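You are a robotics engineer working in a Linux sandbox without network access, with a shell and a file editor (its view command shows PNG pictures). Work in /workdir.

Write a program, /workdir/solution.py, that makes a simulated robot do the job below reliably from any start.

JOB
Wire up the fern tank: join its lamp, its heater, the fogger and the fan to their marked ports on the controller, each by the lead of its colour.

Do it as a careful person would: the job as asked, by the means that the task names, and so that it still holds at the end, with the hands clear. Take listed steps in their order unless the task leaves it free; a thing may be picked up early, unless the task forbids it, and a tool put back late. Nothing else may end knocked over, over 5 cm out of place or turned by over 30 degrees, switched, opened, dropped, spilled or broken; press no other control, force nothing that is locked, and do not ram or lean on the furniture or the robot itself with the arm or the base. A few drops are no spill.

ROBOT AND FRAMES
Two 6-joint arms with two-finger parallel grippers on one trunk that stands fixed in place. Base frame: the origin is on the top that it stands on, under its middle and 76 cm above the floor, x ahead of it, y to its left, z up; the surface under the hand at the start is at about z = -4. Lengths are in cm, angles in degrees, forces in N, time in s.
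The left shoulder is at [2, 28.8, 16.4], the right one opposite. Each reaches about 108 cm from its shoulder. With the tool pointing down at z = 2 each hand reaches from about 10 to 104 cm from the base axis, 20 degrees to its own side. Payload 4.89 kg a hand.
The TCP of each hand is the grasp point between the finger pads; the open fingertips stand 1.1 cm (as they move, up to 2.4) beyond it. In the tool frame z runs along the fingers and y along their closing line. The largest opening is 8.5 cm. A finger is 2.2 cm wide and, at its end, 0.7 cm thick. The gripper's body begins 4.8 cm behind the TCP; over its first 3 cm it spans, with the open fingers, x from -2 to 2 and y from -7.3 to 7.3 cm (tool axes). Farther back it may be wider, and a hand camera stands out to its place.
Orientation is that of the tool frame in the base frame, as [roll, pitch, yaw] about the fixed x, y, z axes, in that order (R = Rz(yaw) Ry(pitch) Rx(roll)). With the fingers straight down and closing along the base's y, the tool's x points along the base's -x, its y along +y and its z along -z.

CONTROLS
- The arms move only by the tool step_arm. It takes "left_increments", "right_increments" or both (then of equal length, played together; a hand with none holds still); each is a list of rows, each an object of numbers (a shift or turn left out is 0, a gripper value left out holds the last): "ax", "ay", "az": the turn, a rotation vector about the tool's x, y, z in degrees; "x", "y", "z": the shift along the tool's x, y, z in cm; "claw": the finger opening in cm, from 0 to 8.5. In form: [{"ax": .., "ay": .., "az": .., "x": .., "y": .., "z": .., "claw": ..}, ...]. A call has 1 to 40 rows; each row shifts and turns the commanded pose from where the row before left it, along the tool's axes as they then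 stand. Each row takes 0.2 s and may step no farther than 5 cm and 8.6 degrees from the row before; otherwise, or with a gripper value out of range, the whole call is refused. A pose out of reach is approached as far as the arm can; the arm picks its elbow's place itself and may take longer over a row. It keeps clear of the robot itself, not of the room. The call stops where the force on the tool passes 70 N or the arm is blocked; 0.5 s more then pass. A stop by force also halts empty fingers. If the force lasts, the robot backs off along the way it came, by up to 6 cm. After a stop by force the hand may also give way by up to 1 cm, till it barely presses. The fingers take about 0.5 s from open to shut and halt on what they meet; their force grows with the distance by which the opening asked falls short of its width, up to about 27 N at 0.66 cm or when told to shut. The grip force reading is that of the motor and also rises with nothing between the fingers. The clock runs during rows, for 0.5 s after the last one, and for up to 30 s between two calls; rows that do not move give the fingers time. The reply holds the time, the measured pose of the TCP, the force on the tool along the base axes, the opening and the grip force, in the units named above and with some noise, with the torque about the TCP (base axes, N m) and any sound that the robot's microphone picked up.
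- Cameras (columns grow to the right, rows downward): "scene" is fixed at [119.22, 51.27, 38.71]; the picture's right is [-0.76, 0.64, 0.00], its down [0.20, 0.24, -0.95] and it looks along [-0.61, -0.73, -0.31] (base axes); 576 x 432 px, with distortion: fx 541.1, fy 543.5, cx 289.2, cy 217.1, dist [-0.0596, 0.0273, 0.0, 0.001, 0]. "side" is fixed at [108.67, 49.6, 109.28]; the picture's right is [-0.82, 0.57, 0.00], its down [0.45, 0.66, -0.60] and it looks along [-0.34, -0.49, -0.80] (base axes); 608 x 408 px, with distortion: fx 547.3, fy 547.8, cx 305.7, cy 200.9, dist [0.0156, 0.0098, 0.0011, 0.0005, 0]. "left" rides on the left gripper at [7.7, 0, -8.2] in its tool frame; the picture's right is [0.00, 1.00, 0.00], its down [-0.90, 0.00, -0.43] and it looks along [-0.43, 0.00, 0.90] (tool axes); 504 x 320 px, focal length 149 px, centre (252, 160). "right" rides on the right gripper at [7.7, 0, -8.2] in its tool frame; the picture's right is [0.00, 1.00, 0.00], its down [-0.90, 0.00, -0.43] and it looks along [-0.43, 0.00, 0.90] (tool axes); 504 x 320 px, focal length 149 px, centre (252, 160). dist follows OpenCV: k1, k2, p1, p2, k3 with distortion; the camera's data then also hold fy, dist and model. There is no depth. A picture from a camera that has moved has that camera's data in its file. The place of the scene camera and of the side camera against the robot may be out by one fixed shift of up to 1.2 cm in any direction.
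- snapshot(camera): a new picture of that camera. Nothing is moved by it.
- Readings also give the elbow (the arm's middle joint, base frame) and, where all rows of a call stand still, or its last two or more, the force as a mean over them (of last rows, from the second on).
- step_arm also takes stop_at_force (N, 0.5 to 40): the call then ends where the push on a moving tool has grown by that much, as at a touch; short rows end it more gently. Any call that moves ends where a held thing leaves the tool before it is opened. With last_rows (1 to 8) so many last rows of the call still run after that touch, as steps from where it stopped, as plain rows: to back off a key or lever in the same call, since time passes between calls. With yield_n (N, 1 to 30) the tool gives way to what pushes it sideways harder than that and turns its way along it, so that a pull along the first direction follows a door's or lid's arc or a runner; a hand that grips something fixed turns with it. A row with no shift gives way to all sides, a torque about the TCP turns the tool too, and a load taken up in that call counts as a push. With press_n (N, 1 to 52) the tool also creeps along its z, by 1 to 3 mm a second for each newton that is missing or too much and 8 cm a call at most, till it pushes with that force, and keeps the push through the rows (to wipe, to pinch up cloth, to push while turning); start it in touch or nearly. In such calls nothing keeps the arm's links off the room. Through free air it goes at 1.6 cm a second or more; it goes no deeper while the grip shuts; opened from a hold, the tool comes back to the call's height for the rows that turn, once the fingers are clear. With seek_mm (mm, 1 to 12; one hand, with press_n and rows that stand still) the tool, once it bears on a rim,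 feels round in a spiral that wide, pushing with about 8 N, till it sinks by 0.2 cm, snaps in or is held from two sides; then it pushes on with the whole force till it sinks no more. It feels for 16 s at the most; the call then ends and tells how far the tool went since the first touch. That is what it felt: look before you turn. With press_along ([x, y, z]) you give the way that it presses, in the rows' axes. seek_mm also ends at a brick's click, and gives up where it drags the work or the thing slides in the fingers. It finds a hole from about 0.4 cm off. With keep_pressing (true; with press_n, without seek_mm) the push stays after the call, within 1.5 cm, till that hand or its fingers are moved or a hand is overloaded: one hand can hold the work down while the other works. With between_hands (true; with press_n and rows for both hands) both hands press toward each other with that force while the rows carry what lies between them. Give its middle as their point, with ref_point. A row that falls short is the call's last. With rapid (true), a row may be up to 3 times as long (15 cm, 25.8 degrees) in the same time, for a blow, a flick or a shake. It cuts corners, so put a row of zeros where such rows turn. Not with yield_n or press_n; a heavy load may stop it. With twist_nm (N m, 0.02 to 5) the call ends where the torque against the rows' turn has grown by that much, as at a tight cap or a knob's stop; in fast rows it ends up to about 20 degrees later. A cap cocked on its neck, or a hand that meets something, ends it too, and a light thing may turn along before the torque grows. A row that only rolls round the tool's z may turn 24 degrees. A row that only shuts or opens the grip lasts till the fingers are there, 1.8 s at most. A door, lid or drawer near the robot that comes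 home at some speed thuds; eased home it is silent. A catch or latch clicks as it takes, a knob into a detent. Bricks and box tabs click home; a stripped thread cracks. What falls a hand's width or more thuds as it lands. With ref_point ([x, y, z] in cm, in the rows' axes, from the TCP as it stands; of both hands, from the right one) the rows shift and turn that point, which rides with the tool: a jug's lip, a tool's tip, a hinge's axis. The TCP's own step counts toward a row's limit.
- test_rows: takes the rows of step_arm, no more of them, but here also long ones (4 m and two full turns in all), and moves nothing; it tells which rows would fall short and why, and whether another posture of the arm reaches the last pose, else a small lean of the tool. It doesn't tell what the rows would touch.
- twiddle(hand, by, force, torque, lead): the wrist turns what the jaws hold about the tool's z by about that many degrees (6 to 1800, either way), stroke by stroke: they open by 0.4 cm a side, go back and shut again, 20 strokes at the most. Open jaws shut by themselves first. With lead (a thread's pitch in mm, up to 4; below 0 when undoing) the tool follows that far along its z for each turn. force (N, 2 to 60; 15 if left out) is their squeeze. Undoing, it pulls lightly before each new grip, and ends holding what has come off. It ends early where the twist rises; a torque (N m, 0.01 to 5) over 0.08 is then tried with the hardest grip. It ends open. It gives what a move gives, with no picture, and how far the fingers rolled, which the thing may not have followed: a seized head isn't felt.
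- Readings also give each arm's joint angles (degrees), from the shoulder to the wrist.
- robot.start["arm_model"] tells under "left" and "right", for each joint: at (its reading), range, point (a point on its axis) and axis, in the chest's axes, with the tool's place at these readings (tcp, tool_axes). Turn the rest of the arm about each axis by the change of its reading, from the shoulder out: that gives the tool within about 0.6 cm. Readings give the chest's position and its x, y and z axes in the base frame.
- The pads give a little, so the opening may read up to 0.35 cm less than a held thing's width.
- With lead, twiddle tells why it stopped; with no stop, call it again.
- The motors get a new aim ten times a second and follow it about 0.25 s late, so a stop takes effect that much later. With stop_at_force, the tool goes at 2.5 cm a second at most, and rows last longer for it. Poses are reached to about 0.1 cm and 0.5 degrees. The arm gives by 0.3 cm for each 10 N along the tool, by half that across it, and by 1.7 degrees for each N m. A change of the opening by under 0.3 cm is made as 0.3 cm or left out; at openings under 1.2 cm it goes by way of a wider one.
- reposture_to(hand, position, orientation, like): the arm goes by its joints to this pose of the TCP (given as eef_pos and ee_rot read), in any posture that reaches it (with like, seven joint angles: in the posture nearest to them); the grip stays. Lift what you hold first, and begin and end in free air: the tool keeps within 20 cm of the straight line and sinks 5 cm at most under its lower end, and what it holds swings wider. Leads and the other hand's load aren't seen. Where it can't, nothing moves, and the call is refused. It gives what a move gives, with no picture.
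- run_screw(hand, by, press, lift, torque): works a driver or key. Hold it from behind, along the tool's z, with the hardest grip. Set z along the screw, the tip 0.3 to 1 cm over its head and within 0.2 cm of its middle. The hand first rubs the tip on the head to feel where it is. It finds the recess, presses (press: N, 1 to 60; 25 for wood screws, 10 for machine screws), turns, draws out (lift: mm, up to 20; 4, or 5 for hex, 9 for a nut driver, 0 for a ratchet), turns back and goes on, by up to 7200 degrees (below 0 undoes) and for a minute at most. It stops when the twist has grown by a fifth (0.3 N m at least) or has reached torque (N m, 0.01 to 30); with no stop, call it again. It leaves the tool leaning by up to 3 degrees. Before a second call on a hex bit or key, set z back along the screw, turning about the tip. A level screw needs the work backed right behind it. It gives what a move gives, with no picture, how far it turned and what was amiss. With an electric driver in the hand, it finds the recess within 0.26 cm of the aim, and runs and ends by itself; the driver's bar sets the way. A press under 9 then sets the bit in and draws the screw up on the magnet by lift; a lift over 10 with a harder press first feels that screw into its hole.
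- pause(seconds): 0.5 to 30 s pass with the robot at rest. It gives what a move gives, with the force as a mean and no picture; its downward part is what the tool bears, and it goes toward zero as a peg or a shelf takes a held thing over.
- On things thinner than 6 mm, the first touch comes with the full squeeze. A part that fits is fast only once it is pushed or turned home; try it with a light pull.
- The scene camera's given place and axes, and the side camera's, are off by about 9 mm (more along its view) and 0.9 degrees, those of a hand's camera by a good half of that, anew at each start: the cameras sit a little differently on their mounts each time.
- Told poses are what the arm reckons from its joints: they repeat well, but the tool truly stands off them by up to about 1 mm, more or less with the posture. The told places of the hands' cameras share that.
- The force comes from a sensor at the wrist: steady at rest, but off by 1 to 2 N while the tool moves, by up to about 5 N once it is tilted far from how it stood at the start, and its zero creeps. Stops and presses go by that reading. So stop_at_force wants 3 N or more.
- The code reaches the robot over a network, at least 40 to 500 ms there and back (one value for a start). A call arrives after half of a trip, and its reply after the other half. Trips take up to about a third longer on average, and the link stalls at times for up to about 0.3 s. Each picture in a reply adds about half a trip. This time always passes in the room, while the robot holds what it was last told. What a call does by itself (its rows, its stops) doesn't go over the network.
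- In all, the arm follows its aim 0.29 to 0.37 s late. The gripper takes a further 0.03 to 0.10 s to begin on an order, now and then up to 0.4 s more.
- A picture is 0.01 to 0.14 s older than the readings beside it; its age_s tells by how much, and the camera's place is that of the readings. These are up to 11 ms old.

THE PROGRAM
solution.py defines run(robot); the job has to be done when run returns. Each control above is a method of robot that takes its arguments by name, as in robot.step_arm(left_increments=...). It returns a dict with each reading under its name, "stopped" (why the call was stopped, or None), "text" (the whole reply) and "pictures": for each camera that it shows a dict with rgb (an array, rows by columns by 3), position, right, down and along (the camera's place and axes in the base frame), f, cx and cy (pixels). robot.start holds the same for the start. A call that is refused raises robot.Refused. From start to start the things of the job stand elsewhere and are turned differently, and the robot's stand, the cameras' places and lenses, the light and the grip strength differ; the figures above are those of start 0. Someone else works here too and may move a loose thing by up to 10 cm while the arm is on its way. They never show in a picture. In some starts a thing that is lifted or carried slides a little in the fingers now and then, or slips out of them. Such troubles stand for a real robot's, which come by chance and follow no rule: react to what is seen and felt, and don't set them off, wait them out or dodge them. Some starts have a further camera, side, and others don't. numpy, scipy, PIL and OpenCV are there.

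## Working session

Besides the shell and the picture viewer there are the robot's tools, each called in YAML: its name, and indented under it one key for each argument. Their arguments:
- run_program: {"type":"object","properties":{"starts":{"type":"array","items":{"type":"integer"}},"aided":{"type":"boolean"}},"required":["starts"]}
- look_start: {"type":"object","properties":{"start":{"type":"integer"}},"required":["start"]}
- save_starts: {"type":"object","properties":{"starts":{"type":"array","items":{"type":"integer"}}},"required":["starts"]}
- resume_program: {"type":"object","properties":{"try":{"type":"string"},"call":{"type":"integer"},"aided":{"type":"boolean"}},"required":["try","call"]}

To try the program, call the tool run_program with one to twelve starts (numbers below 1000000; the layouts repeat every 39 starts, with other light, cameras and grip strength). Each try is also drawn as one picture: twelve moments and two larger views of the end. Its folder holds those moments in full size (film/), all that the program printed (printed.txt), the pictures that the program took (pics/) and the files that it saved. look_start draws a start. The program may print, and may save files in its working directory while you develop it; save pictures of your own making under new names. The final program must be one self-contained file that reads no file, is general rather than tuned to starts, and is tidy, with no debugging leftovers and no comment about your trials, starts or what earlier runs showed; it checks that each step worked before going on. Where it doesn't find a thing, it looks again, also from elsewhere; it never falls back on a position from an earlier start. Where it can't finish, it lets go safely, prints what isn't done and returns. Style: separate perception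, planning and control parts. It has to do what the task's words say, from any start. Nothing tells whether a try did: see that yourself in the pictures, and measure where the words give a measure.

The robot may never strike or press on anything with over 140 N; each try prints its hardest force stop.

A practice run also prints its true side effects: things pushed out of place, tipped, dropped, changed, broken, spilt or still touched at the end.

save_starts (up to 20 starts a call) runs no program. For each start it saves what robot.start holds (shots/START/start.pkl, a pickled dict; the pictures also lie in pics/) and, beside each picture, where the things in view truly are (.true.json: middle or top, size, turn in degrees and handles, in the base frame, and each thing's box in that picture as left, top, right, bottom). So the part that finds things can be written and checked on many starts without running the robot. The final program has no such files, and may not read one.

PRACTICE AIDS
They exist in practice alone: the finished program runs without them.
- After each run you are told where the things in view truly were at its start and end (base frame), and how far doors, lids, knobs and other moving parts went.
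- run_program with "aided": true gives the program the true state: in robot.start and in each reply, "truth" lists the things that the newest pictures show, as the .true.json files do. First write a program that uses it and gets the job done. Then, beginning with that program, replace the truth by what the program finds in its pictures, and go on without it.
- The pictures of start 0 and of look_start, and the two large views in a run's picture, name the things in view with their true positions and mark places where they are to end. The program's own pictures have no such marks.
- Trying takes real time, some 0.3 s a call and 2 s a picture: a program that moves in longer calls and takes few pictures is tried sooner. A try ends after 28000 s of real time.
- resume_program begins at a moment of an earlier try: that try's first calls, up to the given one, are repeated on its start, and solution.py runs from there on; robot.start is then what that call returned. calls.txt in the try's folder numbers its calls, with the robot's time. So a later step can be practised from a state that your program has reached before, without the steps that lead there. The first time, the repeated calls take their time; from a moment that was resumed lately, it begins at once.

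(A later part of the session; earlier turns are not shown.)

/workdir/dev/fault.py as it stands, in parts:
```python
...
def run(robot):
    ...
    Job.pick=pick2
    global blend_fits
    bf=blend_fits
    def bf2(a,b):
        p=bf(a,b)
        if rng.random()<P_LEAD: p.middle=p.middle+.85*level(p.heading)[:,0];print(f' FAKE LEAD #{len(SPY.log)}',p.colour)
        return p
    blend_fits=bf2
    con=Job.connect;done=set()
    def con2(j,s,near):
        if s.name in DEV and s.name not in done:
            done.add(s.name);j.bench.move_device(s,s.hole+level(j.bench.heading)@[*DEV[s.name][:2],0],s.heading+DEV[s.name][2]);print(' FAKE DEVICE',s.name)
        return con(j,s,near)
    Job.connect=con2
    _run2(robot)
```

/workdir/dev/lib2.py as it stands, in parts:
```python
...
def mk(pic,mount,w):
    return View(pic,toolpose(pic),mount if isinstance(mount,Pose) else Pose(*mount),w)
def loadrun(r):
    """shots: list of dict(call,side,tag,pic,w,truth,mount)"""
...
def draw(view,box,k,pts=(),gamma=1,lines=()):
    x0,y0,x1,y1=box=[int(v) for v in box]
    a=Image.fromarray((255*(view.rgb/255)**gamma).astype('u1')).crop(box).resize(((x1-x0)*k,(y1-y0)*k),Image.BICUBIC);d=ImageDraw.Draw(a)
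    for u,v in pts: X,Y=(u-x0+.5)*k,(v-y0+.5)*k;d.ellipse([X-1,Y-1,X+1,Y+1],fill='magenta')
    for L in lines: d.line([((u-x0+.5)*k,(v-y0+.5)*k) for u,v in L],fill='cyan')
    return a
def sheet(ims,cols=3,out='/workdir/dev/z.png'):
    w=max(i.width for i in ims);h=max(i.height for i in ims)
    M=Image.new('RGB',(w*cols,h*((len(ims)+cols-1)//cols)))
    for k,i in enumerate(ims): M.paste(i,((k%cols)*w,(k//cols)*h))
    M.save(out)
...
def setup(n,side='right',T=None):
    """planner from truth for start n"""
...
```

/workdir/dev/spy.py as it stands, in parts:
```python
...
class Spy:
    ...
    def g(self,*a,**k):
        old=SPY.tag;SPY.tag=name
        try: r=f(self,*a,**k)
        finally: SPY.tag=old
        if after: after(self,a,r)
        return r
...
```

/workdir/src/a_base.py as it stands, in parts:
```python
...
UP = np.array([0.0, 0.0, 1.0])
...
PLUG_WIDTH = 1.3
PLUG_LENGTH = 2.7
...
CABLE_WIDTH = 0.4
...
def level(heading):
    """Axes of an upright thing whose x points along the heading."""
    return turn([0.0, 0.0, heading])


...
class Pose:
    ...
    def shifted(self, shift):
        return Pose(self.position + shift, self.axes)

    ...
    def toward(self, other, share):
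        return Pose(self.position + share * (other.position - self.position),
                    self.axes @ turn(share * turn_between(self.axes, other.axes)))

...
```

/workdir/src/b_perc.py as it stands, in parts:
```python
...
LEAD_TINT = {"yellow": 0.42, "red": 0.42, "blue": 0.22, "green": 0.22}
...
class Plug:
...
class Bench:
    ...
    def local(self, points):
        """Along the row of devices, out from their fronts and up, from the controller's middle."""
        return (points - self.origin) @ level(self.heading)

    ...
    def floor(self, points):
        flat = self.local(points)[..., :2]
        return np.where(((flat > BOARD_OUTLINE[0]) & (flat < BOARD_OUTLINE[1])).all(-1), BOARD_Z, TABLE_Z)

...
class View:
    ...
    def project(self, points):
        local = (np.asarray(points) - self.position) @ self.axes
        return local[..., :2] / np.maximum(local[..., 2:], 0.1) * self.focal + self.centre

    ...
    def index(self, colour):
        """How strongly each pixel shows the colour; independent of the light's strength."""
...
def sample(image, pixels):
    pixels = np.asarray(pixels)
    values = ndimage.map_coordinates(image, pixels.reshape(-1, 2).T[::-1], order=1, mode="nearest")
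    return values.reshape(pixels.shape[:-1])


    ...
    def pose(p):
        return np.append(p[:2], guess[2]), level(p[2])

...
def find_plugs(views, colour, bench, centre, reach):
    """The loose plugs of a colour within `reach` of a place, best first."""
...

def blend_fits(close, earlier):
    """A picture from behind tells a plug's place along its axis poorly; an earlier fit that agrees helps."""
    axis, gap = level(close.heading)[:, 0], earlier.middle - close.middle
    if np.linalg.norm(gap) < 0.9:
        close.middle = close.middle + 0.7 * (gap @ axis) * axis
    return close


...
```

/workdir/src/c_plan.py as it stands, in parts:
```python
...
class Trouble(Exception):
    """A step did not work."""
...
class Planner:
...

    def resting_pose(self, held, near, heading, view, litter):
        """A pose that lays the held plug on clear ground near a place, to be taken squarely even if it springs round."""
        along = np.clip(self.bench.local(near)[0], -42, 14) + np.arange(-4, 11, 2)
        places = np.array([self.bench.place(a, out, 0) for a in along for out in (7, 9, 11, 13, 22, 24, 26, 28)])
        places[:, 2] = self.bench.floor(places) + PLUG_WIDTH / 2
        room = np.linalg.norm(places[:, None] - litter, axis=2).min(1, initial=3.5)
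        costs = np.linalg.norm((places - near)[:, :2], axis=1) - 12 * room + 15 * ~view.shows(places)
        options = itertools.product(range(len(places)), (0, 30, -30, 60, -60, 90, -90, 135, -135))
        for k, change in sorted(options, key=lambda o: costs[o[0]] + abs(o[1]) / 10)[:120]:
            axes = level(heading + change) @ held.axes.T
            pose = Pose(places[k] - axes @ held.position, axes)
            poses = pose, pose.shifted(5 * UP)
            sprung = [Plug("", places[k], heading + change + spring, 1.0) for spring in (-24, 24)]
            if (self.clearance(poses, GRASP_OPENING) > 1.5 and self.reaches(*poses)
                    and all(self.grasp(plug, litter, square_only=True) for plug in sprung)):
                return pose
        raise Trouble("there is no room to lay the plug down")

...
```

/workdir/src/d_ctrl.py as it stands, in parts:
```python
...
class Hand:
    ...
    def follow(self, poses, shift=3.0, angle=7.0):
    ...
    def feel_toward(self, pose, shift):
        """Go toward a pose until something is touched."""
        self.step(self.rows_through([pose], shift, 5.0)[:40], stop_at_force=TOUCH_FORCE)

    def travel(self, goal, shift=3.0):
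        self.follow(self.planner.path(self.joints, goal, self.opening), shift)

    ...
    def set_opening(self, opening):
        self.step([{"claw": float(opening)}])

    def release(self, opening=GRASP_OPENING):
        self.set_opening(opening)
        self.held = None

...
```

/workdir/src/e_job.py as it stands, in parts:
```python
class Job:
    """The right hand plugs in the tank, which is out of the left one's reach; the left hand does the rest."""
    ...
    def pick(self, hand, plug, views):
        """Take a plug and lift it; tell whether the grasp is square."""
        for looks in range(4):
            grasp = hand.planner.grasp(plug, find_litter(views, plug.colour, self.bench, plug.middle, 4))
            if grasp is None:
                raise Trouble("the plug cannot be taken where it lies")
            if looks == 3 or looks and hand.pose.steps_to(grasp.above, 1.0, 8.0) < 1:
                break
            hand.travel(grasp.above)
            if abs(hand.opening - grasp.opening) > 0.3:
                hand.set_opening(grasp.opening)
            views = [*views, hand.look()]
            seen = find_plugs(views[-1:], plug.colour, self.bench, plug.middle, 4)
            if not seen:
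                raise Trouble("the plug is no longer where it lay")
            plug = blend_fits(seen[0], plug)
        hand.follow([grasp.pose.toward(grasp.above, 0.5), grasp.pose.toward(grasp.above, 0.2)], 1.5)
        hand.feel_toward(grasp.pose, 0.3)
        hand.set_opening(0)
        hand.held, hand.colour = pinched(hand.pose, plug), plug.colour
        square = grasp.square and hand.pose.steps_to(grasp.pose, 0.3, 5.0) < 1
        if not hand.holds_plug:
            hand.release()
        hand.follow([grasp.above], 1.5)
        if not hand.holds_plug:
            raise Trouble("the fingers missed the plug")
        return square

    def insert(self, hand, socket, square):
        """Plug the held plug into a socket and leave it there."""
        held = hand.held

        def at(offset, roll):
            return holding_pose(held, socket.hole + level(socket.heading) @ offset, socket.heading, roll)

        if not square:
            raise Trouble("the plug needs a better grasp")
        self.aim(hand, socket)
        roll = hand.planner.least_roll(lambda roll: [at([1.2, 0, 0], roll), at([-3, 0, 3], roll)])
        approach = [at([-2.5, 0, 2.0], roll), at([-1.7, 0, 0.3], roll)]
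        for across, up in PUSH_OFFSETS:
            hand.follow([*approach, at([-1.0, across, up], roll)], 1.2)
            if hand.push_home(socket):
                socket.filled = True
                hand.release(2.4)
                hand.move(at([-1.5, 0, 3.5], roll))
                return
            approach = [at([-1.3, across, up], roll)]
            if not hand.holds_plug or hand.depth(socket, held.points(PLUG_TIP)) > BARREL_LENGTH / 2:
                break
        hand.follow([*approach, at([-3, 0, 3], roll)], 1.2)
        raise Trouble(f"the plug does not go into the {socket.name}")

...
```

run_program:
  starts: [18,21]
  aided: true

```text
start 18: the program ran to its end; ended at 631 s after 379 calls; force stops 0; side effects: none; picture: runs/033_start18/film.png
truly, at the start (base frame, cm): blue lead middle [66.9, -18.4, -2.7]; blue barrel plug middle [92.9, -17.9, -2.3], turned 78.0 degrees; blue barrel plug middle [40.8, -18.9, -2.3], turned -76.0 degrees; yellow lead middle [70.8, -14.9, -2.7]; yellow barrel plug middle [96.9, -14.5, -2.3], turned 83.0 degrees; yellow barrel plug middle [44.7, -15.4, -2.3], turned -76.0 degrees; green lead middle [66.7, -11.6, -2.7]; green barrel plug middle [92.8, -11.1, -2.3], turned 87.0 degrees; green barrel plug middle [40.7, -12.1, -2.3], turned -78.0 degrees; red lead middle [70.7, -8.1, -2.7]; red barrel plug middle [96.8, -7.7, -2.3], turned 86.0 degrees; red barrel plug middle [44.6, -8.6, -2.3], turned -71.0 degrees; fogger middle [49.2, -27.8, 6.0], turned 180.0 degrees; airing fan middle [36.5, -28.2, 3.9], turned -179.0 degrees; climate set board middle [68.9, -19.6, -1.2], turned -179.0 degrees; controller middle [77.0, -27.4, 0.5], turned -179.0 degrees
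truly, at the end (base frame, cm): blue lead middle [63.8, -9.6, -1.8]; blue barrel plug middle [79.1, -20.8, 0.4], turned -176.0 degrees; blue barrel plug middle [49.1, -21.5, 0.0], turned -179.0 degrees; yellow lead middle [84.0, -13.2, -1.3]; yellow barrel plug middle [101.9, -12.9, -2.3], turned -61.0 degrees; yellow barrel plug middle [83.7, -20.9, 0.4], turned -179.0 degrees; green lead middle [52.1, -11.3, -1.8]; green barrel plug middle [70.2, -21.2, 0.4], turned -116.0 degrees; green barrel plug middle [36.4, -21.8, 0.0], turned -35.0 degrees; red lead middle [83.0, -8.0, -2.1]; red barrel plug middle [93.9, -20.7, -0.4], turned -2.0 degrees; red barrel plug middle [74.7, -21.1, 0.4], turned 69.0 degrees; fern tank middle [99.5, -27.1, 6.5], turned -179.0 degrees; dial middle [125.0, -41.0, 16.8], turned to 0.0 degrees (shut 0.0, open 355.0); kitchen timer middle [125.0, -41.0, 13.7], turned -180.0 degrees; yellow t-shirt middle [92.9, -46.0, -0.8], its own corners (two of the hem, then the upper outer ends) [[92.5, -38.1, -3.9], [93.3, -45.3, -3.9], [83.1, -50.9, -3.9], [100.6, -40.5, -3.9]], the middle of its top edge [90.7, -54.4, -3.5], 20% lying open
truly, parts that move: dial turns from 0 (shut) to 355 (open) degrees: 0 at the start, 0 to 0 on the way, 0 at the end
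 FAKE DEVICE heater
 FAKE DEVICE lamp
Taking the yellow lead again: the plug cannot be taken where it lies.
Taking the yellow lead again: the plug cannot be taken where it lies.
Taking the yellow lead again: the plug cannot be taken where it lies.
Taking the yellow lead again: the plug cannot be taken where it lies.
Taking the yellow lead again: the plug cannot be taken where it lies.
Taking the yellow lead again: the plug cannot be taken where it lies.
Taking the yellow lead again: the plug cannot be taken where it lies.
 FAKE DEVICE controller's heater port
 FAKE DEVICE fogger
 FAKE DEVICE fan
Taking the yellow lead again: the plug cannot be taken where it lies.
Taking the yellow lead again: the plug cannot be taken where it lies.
Taking the yellow lead again: the plug cannot be taken where it lies.
Taking the yellow lead again: the plug cannot be taken where it lies.
Taking the yellow lead again: the plug cannot be taken where it lies.
Taking the yellow lead again: the plug cannot be taken where it lies.
Taking the yellow lead again: the plug cannot be taken where it lies.
Taking the yellow lead again: the plug cannot be taken where it lies.
Taking the yellow lead again: the plug cannot be taken where it lies.
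Taking the yellow lead again: the plug cannot be taken where it lies.
Taking the yellow lead again: the plug cannot be taken where it lies.
Taking the yellow lead again: the plug cannot be taken where it lies.
Taking the yellow lead again: the plug cannot be taken where it lies.
Taking the yellow lead again: the plug cannot be taken where it lies.
Not done: no plug in the lamp.
end 631.3 s 379 calls; filled 7

start 21: the program ran to its end; ended at 633 s after 396 calls; force stops 0; side effects: none; picture: runs/033_start21/film.png
truly, at the start (base frame, cm): blue lead middle [66.6, -17.3, -2.7]; blue barrel plug middle [92.7, -17.7, -2.3], turned -62.0 degrees; blue barrel plug middle [40.5, -16.9, -2.3], turned -18.0 degrees; yellow lead middle [70.7, -13.9, -2.7]; yellow barrel plug middle [96.7, -14.4, -2.3], turned -43.0 degrees; yellow barrel plug middle [44.6, -13.6, -2.3], turned 23.0 degrees; green lead middle [66.7, -10.5, -2.7]; green barrel plug middle [92.8, -10.9, -2.3], turned -13.0 degrees; green barrel plug middle [40.6, -10.1, -2.3], turned 67.0 degrees; red lead middle [70.8, -7.2, -2.7]; red barrel plug middle [96.8, -7.6, -2.3], turned 75.0 degrees; red barrel plug middle [44.7, -6.8, -2.3], turned 61.0 degrees; fogger middle [48.7, -25.6, 6.0], turned 176.0 degrees; airing fan middle [36.0, -26.1, 3.9], turned 179.0 degrees; climate set board middle [68.6, -18.6, -1.2], turned 179.0 degrees; controller middle [76.5, -26.7, 0.5], turned 179.0 degrees
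truly, at the end (base frame, cm): blue lead middle [63.9, -8.3, -1.7]; blue barrel plug middle [78.6, -20.2, 0.4], turned -178.0 degrees; blue barrel plug middle [49.0, -19.7, 0.0], turned 178.0 degrees; yellow lead middle [81.4, -9.6, -2.2]; yellow barrel plug middle [96.5, -17.6, -2.3], turned -127.0 degrees; yellow barrel plug middle [83.2, -20.4, 0.4], turned 176.0 degrees; green lead middle [51.8, -9.4, -1.7]; green barrel plug middle [69.7, -20.2, 0.4], turned 179.0 degrees; green barrel plug middle [36.0, -19.4, -0.1], turned 179.0 degrees; red lead middle [82.6, -7.6, -2.1]; red barrel plug middle [93.5, -20.6, -0.4], turned -5.0 degrees; red barrel plug middle [74.2, -20.3, 0.4], turned 41.0 degrees; fern tank middle [99.0, -27.1, 6.5], turned 179.0 degrees; dial middle [125.0, -41.0, 16.8], turned to 0.0 degrees (shut 0.0, open 355.0); kitchen timer middle [125.0, -41.0, 13.7], turned -180.0 degrees; yellow t-shirt middle [92.9, -46.0, -0.8], its own corners (two of the hem, then the upper outer ends) [[92.5, -38.1, -3.9], [93.3, -45.3, -3.9], [83.1, -50.9, -3.9], [100.6, -40.5, -3.9]], the middle of its top edge [90.7, -54.4, -3.5], 20% lying open
truly, parts that move: kitchen scale tare button slides from 0 (shut) to 2 (open) mm: -0 at the start, -0 to -0 on the way, -0 at the end; dial turns from 0 (shut) to 355 (open) degrees: 0 at the start, 0 to 0 on the way, 0 at the end
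 FAKE DEVICE heater
 FAKE DEVICE lamp
Taking the yellow lead again: the plug cannot be taken where it lies.
Taking the yellow lead again: the fingers missed the plug.
Taking the yellow lead again: the plug cannot be taken where it lies.
Taking the yellow lead again: the plug cannot be taken where it lies.
Taking the yellow lead again: the plug cannot be taken where it lies.
Taking the yellow lead again: the plug cannot be taken where it lies.
Taking the yellow lead again: the plug cannot be taken where it lies.
 FAKE DEVICE controller's heater port
 ! #170 lay_down  row 7 (left hand): the force on the tool changed by as much  
 ! #180 pick  row 4 (left hand): the force on the tool changed by as much  
Taking the green lead again: the plug needs a better grasp.
 FAKE DEVICE fogger
 FAKE DEVICE fan
Taking the yellow lead again: the plug cannot be taken where it lies.
Taking the yellow lead again: the plug cannot be taken where it lies.
Taking the yellow lead again: the plug cannot be taken where it lies.
Taking the yellow lead again: the plug cannot be taken where it lies.
Taking the yellow lead again: the plug cannot be taken where it lies.
Taking the yellow lead again: the plug cannot be taken where it lies.
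Taking the yellow lead again: the plug cannot be taken where it lies.
Taking the yellow lead again: the plug cannot be taken where it lies.
Taking the yellow lead again: the plug cannot be taken where it lies.
Taking the yellow lead again: the plug cannot be taken where it lies.
Taking the yellow lead again: the plug cannot be taken where it lies.
Taking the yellow lead again: the plug cannot be taken where it lies.
Taking the yellow lead again: the plug cannot be taken where it lies.
Taking the yellow lead again: the plug cannot be taken where it lies.
Not done: no plug in the lamp.
end 633.4 s 396 calls; filled 7
```

```bash
cd /workdir; python - <<'EOF'
s=open('dev/fault.py').read()
s=s.replace("con=Job.connect;done=set()","con=Job.aim;done=set()").replace("def con2(j,s,near):","def con2(j,h,s):").replace("return con(j,s,near)","return con(j,h,s)").replace("Job.connect=con2","Job.aim=con2")
open('dev/fault.py','w').write(s)
EOF
dev/mkf "SEED=0;P_DROP=0;P_MOVE=0;P_SLIDE=.3;P_LEAD=0;DEV={'heater':[0,3,0],'lamp':[-5,2,6]}"; python -c "import solution"
```

```text
(no output)
```

run_program:
  starts: [18,21]
  aided: true

```text
start 18: the program ran to its end; ended at 459 s after 283 calls; force stops 0; side effects: none; picture: runs/034_start18/film.png
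truly, at the start (base frame, cm): blue lead middle [66.9, -18.4, -2.7]; blue barrel plug middle [92.9, -17.9, -2.3], turned 78.0 degrees; blue barrel plug middle [40.8, -18.9, -2.3], turned -76.0 degrees; yellow lead middle [70.8, -14.9, -2.7]; yellow barrel plug middle [96.9, -14.5, -2.3], turned 83.0 degrees; yellow barrel plug middle [44.7, -15.4, -2.3], turned -76.0 degrees; green lead middle [66.7, -11.6, -2.7]; green barrel plug middle [92.8, -11.1, -2.3], turned 87.0 degrees; green barrel plug middle [40.7, -12.1, -2.3], turned -78.0 degrees; red lead middle [70.7, -8.1, -2.7]; red barrel plug middle [96.8, -7.7, -2.3], turned 86.0 degrees; red barrel plug middle [44.6, -8.6, -2.3], turned -71.0 degrees; fogger middle [49.2, -27.8, 6.0], turned 180.0 degrees; airing fan middle [36.5, -28.2, 3.9], turned -179.0 degrees; climate set board middle [68.9, -19.6, -1.2], turned -179.0 degrees; controller middle [77.0, -27.4, 0.5], turned -179.0 degrees
truly, at the end (base frame, cm): blue lead middle [63.8, -9.5, -1.6]; blue barrel plug middle [79.2, -21.0, 0.4], turned -179.0 degrees; blue barrel plug middle [49.2, -21.5, 0.0], turned -179.0 degrees; yellow lead middle [89.8, -8.1, 3.6]; yellow barrel plug middle [93.9, -20.7, 13.4], turned 0.0 degrees; yellow barrel plug middle [83.7, -21.0, 0.4], turned -179.0 degrees; green lead middle [53.3, -10.8, -1.7]; green barrel plug middle [70.2, -21.2, 0.4], turned -46.0 degrees; green barrel plug middle [36.4, -21.8, 0.0], turned -168.0 degrees; red lead middle [82.2, -8.2, -1.7]; red barrel plug middle [93.9, -20.7, -0.4], turned -2.0 degrees; red barrel plug middle [74.7, -21.1, 0.4], turned 81.0 degrees; fern tank middle [99.6, -27.1, 6.5], turned -179.0 degrees; dial middle [125.0, -41.0, 16.8], turned to 0.0 degrees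 (shut 0.0, open 355.0); kitchen timer middle [125.0, -41.0, 13.7], turned -180.0 degrees; yellow t-shirt middle [92.9, -46.0, -0.8], its own corners (two of the hem, then the upper outer ends) [[92.5, -38.1, -3.9], [93.3, -45.3, -3.9], [83.1, -50.9, -3.9], [100.6, -40.5, -3.9]], the middle of its top edge [90.7, -54.4, -3.5], 20% lying open
truly, parts that move: dial turns from 0 (shut) to 355 (open) degrees: 0 at the start, 0 to 0 on the way, 0 at the end
 FAKE DEVICE heater
 FAKE SLIDE yellow 0.4,0.0,0.2,-1.1
 FAKE DEVICE lamp
 ! #97 insert  row 11 (right hand): the force on the tool changed by as muc 
Taking the yellow lead again: the plug needs a better grasp.
 FAKE SLIDE yellow 0.1,0.0,-0.1,1.8
 FAKE SLIDE red -0.2,0.0,0.5,1.3
 ! #156 insert  row 9 (left hand): the force on the tool changed by as much  
All four leads are plugged in at both ends.
end 459.4 s 283 calls; filled 8

start 21: the program ran to its end; ended at 451 s after 278 calls; force stops 0; side effects: none; picture: runs/034_start21/film.png
truly, at the start (base frame, cm): blue lead middle [66.6, -17.3, -2.7]; blue barrel plug middle [92.7, -17.7, -2.3], turned -62.0 degrees; blue barrel plug middle [40.5, -16.9, -2.3], turned -18.0 degrees; yellow lead middle [70.7, -13.9, -2.7]; yellow barrel plug middle [96.7, -14.4, -2.3], turned -43.0 degrees; yellow barrel plug middle [44.6, -13.6, -2.3], turned 23.0 degrees; green lead middle [66.7, -10.5, -2.7]; green barrel plug middle [92.8, -10.9, -2.3], turned -13.0 degrees; green barrel plug middle [40.6, -10.1, -2.3], turned 67.0 degrees; red lead middle [70.8, -7.2, -2.7]; red barrel plug middle [96.8, -7.6, -2.3], turned 75.0 degrees; red barrel plug middle [44.7, -6.8, -2.3], turned 61.0 degrees; fogger middle [48.7, -25.6, 6.0], turned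 176.0 degrees; airing fan middle [36.0, -26.1, 3.9], turned 179.0 degrees; climate set board middle [68.6, -18.6, -1.2], turned 179.0 degrees; controller middle [76.5, -26.7, 0.5], turned 179.0 degrees
truly, at the end (base frame, cm): blue lead middle [63.7, -8.3, -1.6]; blue barrel plug middle [78.8, -20.4, 0.4], turned 179.0 degrees; blue barrel plug middle [48.8, -19.8, 0.0], turned 178.0 degrees; yellow lead middle [90.5, -7.8, 3.8]; yellow barrel plug middle [93.6, -20.5, 13.4], turned -3.0 degrees; yellow barrel plug middle [83.3, -20.4, 0.4], turned 179.0 degrees; green lead middle [53.2, -9.2, -1.8]; green barrel plug middle [69.8, -20.2, 0.4], turned -84.0 degrees; green barrel plug middle [36.1, -19.7, 0.0], turned -140.0 degrees; red lead middle [82.3, -7.6, -1.8]; red barrel plug middle [93.6, -20.5, -0.4], turned -2.0 degrees; red barrel plug middle [74.3, -20.3, 0.4], turned 58.0 degrees; fern tank middle [99.0, -27.0, 6.5], turned 179.0 degrees; dial middle [125.0, -41.0, 16.8], turned to 0.0 degrees (shut 0.0, open 355.0); kitchen timer middle [125.0, -41.0, 13.7], turned -180.0 degrees; yellow t-shirt middle [92.9, -46.0, -0.8], its own corners (two of the hem, then the upper outer ends) [[92.5, -38.1, -3.9], [93.3, -45.3, -3.9], [83.1, -50.9, -3.9], [100.6, -40.5, -3.9]], the middle of its top edge [90.7, -54.4, -3.5], 20% lying open
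truly, parts that move: kitchen scale tare button slides from 0 (shut) to 2 (open) mm: -0 at the start, -0 to -0 on the way, -0 at the end; dial turns from 0 (shut) to 355 (open) degrees: 0 at the start, 0 to 0 on the way, 0 at the end
 FAKE DEVICE heater
 FAKE DEVICE lamp
Taking the yellow lead again: the plug needs a better grasp.
 FAKE SLIDE green -0.2,0.0,0.1,-0.7
 FAKE SLIDE blue 0.2,0.0,0.1,1.0
All four leads are plugged in at both ends.
end 450.6 s 278 calls; filled 8
```

```bash
cd /workdir; cp -r src old/src_034; dev/mkf "SEED=1;P_DROP=.06;P_MOVE=.1;P_SLIDE=0;P_LEAD=0;DEV={}"; python -c "import solution"
```

```text
(no output)
```

run_program:
  starts: [1,5,12,19]
  aided: true

```text
start 1: the program ran to its end; ended at 703 s after 438 calls; force stops 0; side effects: none; picture: runs/035_start1/film.png
truly, at the start (base frame, cm): blue lead middle [67.4, -18.3, -2.7]; blue barrel plug middle [93.5, -19.1, -2.3], turned 78.0 degrees; blue barrel plug middle [41.3, -17.5, -2.3], turned -80.0 degrees; yellow lead middle [71.5, -15.0, -2.7]; yellow barrel plug middle [97.6, -15.8, -2.3], turned 82.0 degrees; yellow barrel plug middle [45.4, -14.2, -2.3], turned -80.0 degrees; green lead middle [67.6, -11.4, -2.7]; green barrel plug middle [93.7, -12.3, -2.3], turned 86.0 degrees; green barrel plug middle [41.5, -10.7, -2.3], turned -83.0 degrees; red lead middle [71.7, -8.2, -2.7]; red barrel plug middle [97.8, -9.0, -2.3], turned 84.0 degrees; red barrel plug middle [45.7, -7.4, -2.3], turned -77.0 degrees; airing fan middle [36.6, -26.5, 3.9], turned 178.0 degrees; fogger middle [49.1, -26.9, 6.0], turned 178.0 degrees; climate set board middle [69.4, -19.5, -1.2], turned 178.0 degrees
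truly, at the end (base frame, cm): blue lead middle [64.4, -9.3, -1.6]; blue barrel plug middle [79.6, -21.5, 0.4], turned 178.0 degrees; blue barrel plug middle [49.4, -20.5, 0.0], turned 178.0 degrees; yellow lead middle [89.2, -8.5, -2.0]; yellow barrel plug middle [92.5, -21.2, -1.9], turned 69.0 degrees; yellow barrel plug middle [84.1, -21.6, 0.3], turned 169.0 degrees; green lead middle [53.8, -10.0, -1.8]; green barrel plug middle [70.6, -21.2, 0.4], turned -10.0 degrees; green barrel plug middle [36.9, -20.1, 0.0], turned 172.0 degrees; red lead middle [84.0, -8.7, -2.0]; red barrel plug middle [94.3, -21.9, -0.4], turned -4.0 degrees; red barrel plug middle [75.1, -21.3, 0.4], turned 24.0 degrees; fern tank middle [99.6, -28.5, 6.5], turned 178.0 degrees; dial middle [125.0, -41.0, 16.8], turned to 0.0 degrees (shut 0.0, open 355.0); kitchen timer middle [125.0, -41.0, 13.7], turned -180.0 degrees; yellow t-shirt middle [93.0, -46.0, -0.8], its own corners (two of the hem, then the upper outer ends) [[92.5, -38.1, -3.9], [93.3, -45.3, -3.9], [83.1, -50.9, -3.9], [100.6, -40.5, -3.9]], the middle of its top edge [90.7, -54.3, -3.5], 20% lying open
truly, parts that move: dial turns from 0 (shut) to 355 (open) degrees: 0 at the start, 0 to 0 on the way, 0 at the end
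.1', 72)
Taking the yellow lead again: the plug cannot be taken where it lies.
 ODD #127 204s found yellow 15.2,1.0 -123 sc 0.65 ('-0.9,-0.8,1.1', 72)
Taking the yellow lead again: the plug cannot be taken where it lies.
Taking the yellow lead again: the plug needs a better grasp.
Taking the blue lead again: the fingers missed the plug.
 DROP #312 insert green -39.6,6.0,4.2
Taking the green lead again: the left arm the held thing left the tool.
 ODD #348 562s found yellow 15.3,1.8 -116 sc 0.58 ('-0.3,-0.3,0.5', 69)
Taking the yellow lead again: the plug cannot be taken where it lies.
 ODD #355 570s found yellow 15.2,1.7 -116 sc 0.60 ('-0.4,-0.3,0.5', 69)
Taking the yellow lead again: the plug cannot be taken where it lies.
 ODD #359 575s found yellow 15.3,1.7 -117 sc 0.60 ('-0.4,-0.3,0.5', 69)
Taking the yellow lead again: the plug cannot be taken where it lies.
 ODD #363 579s found yellow 15.3,1.7 -116 sc 0.58 ('-0.4,-0.3,0.5', 69)
Taking the yellow lead again: the plug cannot be taken where it lies.
 ODD #369 586s found yellow 15.2,1.7 -116 sc 0.59 ('-0.5,-0.3,0.5', 69)
Taking the yellow lead again: the plug cannot be taken where it lies.
 ODD #373 591s found yellow 15.3,1.7 -115 sc 0.59 ('-0.4,-0.3,0.5', 69)
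Taking the yellow lead again: the plug cannot be taken where it lies.
 ODD #379 597s found yellow 15.3,1.7 -117 sc 0.59 ('-0.4,-0.3,0.5', 69)
Taking the yellow lead again: the plug cannot be taken where it lies.
 ODD #397 639s found yellow 15.2,1.6 -118 sc 0.60 ('-0.5,-0.3,0.5', 69)
Taking the yellow lead again: the plug cannot be taken where it lies.
 ODD #401 644s found yellow 15.3,1.8 -116 sc 0.60 ('-0.4,-0.2,0.5', 69)
Taking the yellow lead again: the plug cannot be taken where it lies.
 ODD #407 650s found yellow 15.3,1.7 -118 sc 0.58 ('-0.4,-0.3,0.5', 69)
Taking the yellow lead again: the plug cannot be taken where it lies.
 ODD #411 655s found yellow 15.3,1.8 -118 sc 0.59 ('-0.3,-0.3,0.5', 69)
Taking the yellow lead again: the plug cannot be taken where it lies.
 ODD #415 659s found yellow 15.2,1.7 -116 sc 0.59 ('-0.5,-0.3,0.5', 69)
Taking the yellow lead again: the plug cannot be taken where it lies.
 ODD #419 664s found yellow 15.3,1.7 -118 sc 0.59 ('-0.4,-0.3,0.5', 69)
Taking the yellow lead again: the plug cannot be taken where it lies.
 ODD #423 668s found yellow 15.3,1.7 -116 sc 0.60 ('-0.3,-0.3,0.5', 69)
Taking the yellow lead again: the plug cannot be taken where it lies.
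Not done: no plug in the lamp.
end 702.9 s 438 calls; filled 7

start 5: the program ran to its end; ended at 502 s after 284 calls; force stops 0; side effects: none; picture: runs/035_start5/film.png
truly, at the start (base frame, cm): blue lead middle [66.4, -16.0, -2.7]; blue barrel plug middle [92.5, -17.0, -2.3], turned 78.0 degrees; blue barrel plug middle [40.4, -15.1, -2.3], turned -81.0 degrees; yellow lead middle [70.6, -12.7, -2.7]; yellow barrel plug middle [96.6, -13.7, -2.3], turned 82.0 degrees; yellow barrel plug middle [44.5, -11.8, -2.3], turned -81.0 degrees; green lead middle [66.7, -9.2, -2.7]; green barrel plug middle [92.7, -10.2, -2.3], turned 85.0 degrees; green barrel plug middle [40.6, -8.3, -2.3], turned -83.0 degrees; red lead middle [70.8, -6.0, -2.7]; red barrel plug middle [96.8, -6.9, -2.3], turned 84.0 degrees; red barrel plug middle [44.7, -5.0, -2.3], turned -78.0 degrees; fogger middle [48.1, -24.6, 6.0], turned 178.0 degrees; airing fan middle [35.6, -24.1, 3.9], turned 178.0 degrees; climate set board middle [68.4, -17.3, -1.2], turned 178.0 degrees; controller middle [76.1, -25.6, 0.5], turned 178.0 degrees
truly, at the end (base frame, cm): blue lead middle [63.6, -7.0, -1.6]; blue barrel plug middle [78.6, -19.3, 0.4], turned 178.0 degrees; blue barrel plug middle [48.3, -18.2, 0.0], turned 178.0 degrees; yellow lead middle [90.1, -7.4, 3.0]; yellow barrel plug middle [93.3, -19.7, 13.4], turned -3.0 degrees; yellow barrel plug middle [83.1, -19.5, 0.4], turned 175.0 degrees; green lead middle [53.7, -7.5, -1.3]; green barrel plug middle [69.6, -19.0, 0.4], turned 153.0 degrees; green barrel plug middle [35.9, -17.8, 0.0], turned 49.0 degrees; red lead middle [82.6, -6.5, -1.8]; red barrel plug middle [93.3, -19.7, -0.4], turned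 -3.0 degrees; red barrel plug middle [74.1, -19.1, 0.4], turned 21.0 degrees; fern tank middle [98.6, -26.4, 6.5], turned 178.0 degrees; dial middle [125.0, -41.0, 16.8], turned to 0.0 degrees (shut 0.0, open 355.0); kitchen timer middle [125.0, -41.0, 13.7], turned -180.0 degrees; yellow t-shirt middle [92.9, -46.0, -0.8], its own corners (two of the hem, then the upper outer ends) [[92.5, -38.1, -3.9], [93.3, -45.3, -3.9], [83.1, -50.9, -3.9], [100.6, -40.5, -3.9]], the middle of its top edge [90.7, -54.4, -3.5], 20% lying open
truly, parts that move: kitchen scale tare button slides from 0 (shut) to 2 (open) mm: -0 at the start, -0 to -0 on the way, -0 at the end; dial turns from 0 (shut) to 355 (open) degrees: 0 at the start, 0 to 0 on the way, 0 at the end
 DROP #135 lay_down green -42.6,19.0,11.6
 ! #136 lay_down thud  
Taking the green lead again: the left arm the held thing left the tool.
 FAKE MOVE green -6.0,1.7,0.0
Taking the green lead again: the plug is no longer where it lay.
 DROP #253 insert green -40.5,6.2,3.9
Taking the green lead again: the left arm the held thing left the tool.
All four leads are plugged in at both ends.
end 501.9 s 284 calls; filled 8

start 12: the program ran to its end; ended at 575 s after 363 calls; force stops 0; side effects: none; picture: runs/035_start12/film.png
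truly, at the start (base frame, cm): blue lead middle [61.2, -22.8, -2.7]; blue barrel plug middle [87.2, -22.2, -2.3], turned 82.0 degrees; blue barrel plug middle [35.1, -23.4, -2.3], turned -77.0 degrees; yellow lead middle [65.1, -19.2, -2.7]; yellow barrel plug middle [91.2, -18.7, -2.3], turned 85.0 degrees; yellow barrel plug middle [39.0, -19.9, -2.3], turned -77.0 degrees; green lead middle [61.0, -15.9, -2.7]; green barrel plug middle [87.1, -15.4, -2.3], turned 89.0 degrees; green barrel plug middle [34.9, -16.6, -2.3], turned -80.0 degrees; red lead middle [64.9, -12.5, -2.7]; red barrel plug middle [91.0, -11.9, -2.3], turned 87.0 degrees; red barrel plug middle [38.9, -13.1, -2.3], turned -74.0 degrees; fogger middle [43.4, -32.4, 6.0], turned -179.0 degrees; airing fan middle [30.9, -32.7, 3.9], turned -179.0 degrees; climate set board middle [63.2, -23.9, -1.2], turned -179.0 degrees; controller middle [71.4, -31.7, 0.5], turned -179.0 degrees
truly, at the end (base frame, cm): blue lead middle [57.7, -13.9, -1.5]; blue barrel plug middle [73.4, -25.3, 0.4], turned -177.0 degrees; blue barrel plug middle [43.2, -26.0, 0.0], turned -179.0 degrees; yellow lead middle [84.7, -12.3, 3.7]; yellow barrel plug middle [88.2, -24.9, 13.4], turned -3.0 degrees; yellow barrel plug middle [78.0, -25.2, 0.4], turned -179.0 degrees; green lead middle [47.5, -15.1, -1.7]; green barrel plug middle [64.4, -25.5, 0.4], turned -26.0 degrees; green barrel plug middle [30.7, -26.3, 0.0], turned -109.0 degrees; red lead middle [77.1, -12.2, -1.7]; red barrel plug middle [88.2, -24.9, -0.4], turned -17.0 degrees; red barrel plug middle [68.9, -25.4, 0.4], turned 170.0 degrees; fern tank middle [93.9, -31.2, 6.5], turned -179.0 degrees; dial middle [120.0, -46.0, 16.8], turned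 to 0.0 degrees (shut 0.0, open 355.0); kitchen timer middle [120.0, -46.0, 13.7], turned -180.0 degrees; yellow t-shirt middle [88.0, -51.0, -0.8], its own corners (two of the hem, then the upper outer ends) [[87.5, -43.1, -3.9], [88.3, -50.3, -3.9], [78.1, -55.9, -3.9], [95.6, -45.5, -3.9]], the middle of its top edge [85.7, -59.3, -3.5], 20% lying open
truly, parts that move: dial turns from 0 (shut) to 355 (open) degrees: 0 at the start, 0 to 0 on the way, 0 at the end
Taking the yellow lead again: the plug needs a better grasp.
Taking the yellow lead again: the plug needs a better grasp.
Taking the yellow lead again: the plug needs a better grasp.
 DROP #169 pick red -23.3,15.1,4.0
Taking the red lead again: the left arm the held thing left the tool.
 DROP #188 insert red -1.0,6.4,5.1
Taking the red lead again: the left arm the held thing left the tool.
Taking the red lead again: the plug needs a better grasp.
 DROP #218 pick red 2.1,8.5,1.2
Taking the red lead again: the left arm the held thing left the tool.
 FAKE MOVE green 5.3,-0.5,0.0
All four leads are plugged in at both ends.
end 575.4 s 363 calls; filled 8

start 19: the program ran to its end; ended at 560 s after 335 calls; force stops 0; side effects: none; picture: runs/035_start19/film.png
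truly, at the start (base frame, cm): blue lead middle [63.4, -16.8, -2.7]; blue barrel plug middle [89.5, -17.5, -2.3], turned 79.0 degrees; blue barrel plug middle [37.3, -16.1, -2.3], turned -80.0 degrees; yellow lead middle [67.5, -13.5, -2.7]; yellow barrel plug middle [93.6, -14.2, -2.3], turned 82.0 degrees; yellow barrel plug middle [41.4, -12.8, -2.3], turned -80.0 degrees; green lead middle [63.6, -10.0, -2.7]; green barrel plug middle [89.7, -10.7, -2.3], turned 86.0 degrees; green barrel plug middle [37.5, -9.3, -2.3], turned -83.0 degrees; red lead middle [67.7, -6.7, -2.7]; red barrel plug middle [93.7, -7.4, -2.3], turned 85.0 degrees; red barrel plug middle [41.6, -6.0, -2.3], turned -77.0 degrees; airing fan middle [32.7, -25.2, 3.9], turned 178.0 degrees; fogger middle [45.1, -25.5, 6.0], turned 178.0 degrees; climate set board middle [65.4, -18.1, -1.2], turned 178.0 degrees; controller middle [73.1, -26.3, 0.5], turned 178.0 degrees
truly, at the end (base frame, cm): blue lead middle [60.3, -7.9, -1.5]; blue barrel plug middle [75.6, -20.0, 0.4], turned 178.0 degrees; blue barrel plug middle [45.4, -19.2, 0.0], turned 178.0 degrees; yellow lead middle [87.3, -8.2, 2.7]; yellow barrel plug middle [90.3, -20.2, 13.4], turned -5.0 degrees; yellow barrel plug middle [80.1, -20.2, 0.4], turned 126.0 degrees; green lead middle [50.4, -8.5, -1.7]; green barrel plug middle [66.6, -19.8, 0.4], turned -90.0 degrees; green barrel plug middle [32.9, -18.8, 0.0], turned 165.0 degrees; red lead middle [79.7, -7.1, -1.8]; red barrel plug middle [90.3, -20.2, -0.4], turned -6.0 degrees; red barrel plug middle [71.1, -19.9, 0.4], turned 119.0 degrees; fern tank middle [95.6, -26.8, 6.5], turned 178.0 degrees; dial middle [120.0, -41.0, 16.8], turned to 0.0 degrees (shut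 0.0, open 355.0); kitchen timer middle [120.0, -41.0, 13.7], turned -180.0 degrees; yellow t-shirt middle [87.9, -46.0, -0.8], its own corners (two of the hem, then the upper outer ends) [[87.5, -38.1, -3.9], [88.3, -45.3, -3.9], [78.1, -50.9, -3.9], [95.6, -40.5, -3.9]], the middle of its top edge [85.7, -54.4, -3.5], 20% lying open
truly, parts that move: dial turns from 0 (shut) to 355 (open) degrees: 0 at the start, 0 to 0 on the way, 0 at the end
 DROP #75 aim yellow 18.9,8.0,11.9
 ! #76 aim thud  
Taking the yellow lead again: the right arm the held thing left the tool.
 ODD #83 138s found yellow 22.1,8.1 -26 sc 0.60 ('-0.1,0.1,0.4', 77)
 ! #96 insert  row 13 (right hand): the force on the tool changed by as muc 
 ! #97 insert  row 7 (right hand): the force on the tool changed by as much 
 ! #99 insert  row 12 (right hand): the force on the tool changed by as muc 
 ! #100 insert  row 7 (right hand): the force on the tool changed by as much 
 ! #102 insert  row 11 (right hand): the force on the tool changed by as muc 
 ! #103 insert  row 8 (right hand): the force on the tool changed by as much 
 ! #105 insert  row 12 (right hand): the force on the tool changed by as muc 
 ! #106 insert  row 7 (right hand): the force on the tool changed by as much 
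 ! #108 insert  row 12 (right hand): the force on the tool changed by as muc 
 ! #109 insert  row 8 (right hand): the force on the tool changed by as much 
Taking the yellow lead again: the plug does not go into the lamp.
Taking the yellow lead again: the plug needs a better grasp.
 FAKE MOVE green 3.0,-0.3,0.0
 DROP #285 aim blue -25.4,5.7,5.6
Taking the blue lead again: the left arm the held thing left the tool.
All four leads are plugged in at both ends.
end 560.2 s 335 calls; filled 8
```

```bash
cd /workdir; python - <<'EOF'
def sub(f,a,b):
    s=open(f).read();assert s.count(a)==1,(f,a,s.count(a));open(f,'w').write(s.replace(a,b))
sub('src/b_perc.py','''def blend_fits(''','''def trace_cable(views, plug, bench):
    """Places along the cable behind a plug, each with the cable's heading there."""
    place, heading, trace = plug.middle - PLUG_LENGTH / 2 * level(plug.heading)[:, 0], plug.heading, []
    for _ in range(9):
        headings = heading + np.arange(-35, 36, 5)
        places = np.array([place - 1.5 * level(each)[:, 0] for each in headings])
        places[:, 2] = bench.floor(places) + CABLE_WIDTH
        tint = np.mean([sample(ndimage.maximum_filter(view.index(plug.colour), 3), view.project(places))
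                        for view in views], 0)
        if tint.max() < 0.8 * LEAD_TINT[plug.colour]:
            break
        place, heading = places[tint.argmax()], headings[tint.argmax()]
        trace.append((place, heading))
    return trace


def blend_fits(''')
sub('src/c_plan.py','''    def resting_pose(''','''    def cable_grasp(self, trace):
        """A way to take a cable at the first of the traced places that allows it."""
        grasps = (self.grasp(Plug("", place + (PLUG_WIDTH / 2 - CABLE_WIDTH) * UP, heading + flip, 1.0), NO_LITTER)
                  for place, heading in trace[1:] for flip in (0, 180))
        return next(filter(None, grasps), None)

    def resting_pose(''')
sub('src/c_plan.py','''ROLLS = ''','''NO_LITTER = np.zeros((0, 3))
ROLLS = ''')
sub('src/e_job.py','''                raise Trouble("the plug cannot be taken where it lies")
''','''                self.drag_clear(hand, plug, views)
                raise Trouble("the plug could not be taken where it lay")
''')
sub('src/e_job.py','''    def insert(self''','''    def drag_clear(self, hand, plug, views):
        """Pull a plug by its cable toward the free lane."""
        grasp = hand.planner.cable_grasp(trace_cable(views, plug, self.bench))
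        if grasp is None:
            return
        along = np.clip(self.bench.local(plug.middle)[0], -38, 14)
        pull = self.bench.place(along, 12, plug.middle[2]) - plug.middle
        pulled = grasp.above.shifted(pull * min(1.0, 9 / np.linalg.norm(pull)))
        hand.travel(grasp.above)
        hand.set_opening(grasp.opening)
        hand.feel_toward(grasp.pose, 0.5)
        hand.set_opening(0)
        try:
            hand.follow([grasp.pose.toward(grasp.above, 0.6), pulled], 1.5)
        finally:
            hand.release()

    def insert(self''')
EOF
cat > dev/t_tr.py <<'EOF'
exec(open('/workdir/dev/lib2.py').read())
sh,T=loadrun('035_start1');P,B=setup(1);ims=[]
for calls in((125,127),(346,348),(421,423)):
    V=[mk(s['pic'],s['mount'],s['w']) for s in sh if s['call'] in calls]
    p=min(find_plugs(V,'yellow',B,B.place(15,5,0),10),key=lambda p:np.linalg.norm(p.middle-B.place(15,2,-2)))
    tr=trace_cable(V,p,B);g=P.cable_grasp(tr);print(len(tr),g and (B.local(g.pose.position),g.pose.heading,g.opening))
    for v in V:
        c=v.project(p.middle);ims.append(draw(v,(c[0]-80,c[1]-120,c[0]+80,c[1]+30),3,[v.project(t[0]) for t in tr]))
sheet(ims,3)
EOF
python dev/t_tr.py; grep -n DROP runs/035_start1/printed.txt
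```

```text
2 (array([18.34,  4.28, -0.01]), np.float64(33.393002357551445), 2.933333333333333)
9 (array([16.25,  6.77, -0.11]), np.float64(107.74246463535303), 3.1999999999999997)
9 (array([16.27,  6.76, -0.11]), np.float64(107.73497078921095), 3.1999999999999997)
1: DROP #74 pick yellow 18.8,7.7,2.7
3: DROP #89 aim yellow 18.8,8.1,6.8
5: DROP #107 aim yellow 11.8,6.3,18.1
18: DROP #312 insert green -39.6,6.0,4.2
```

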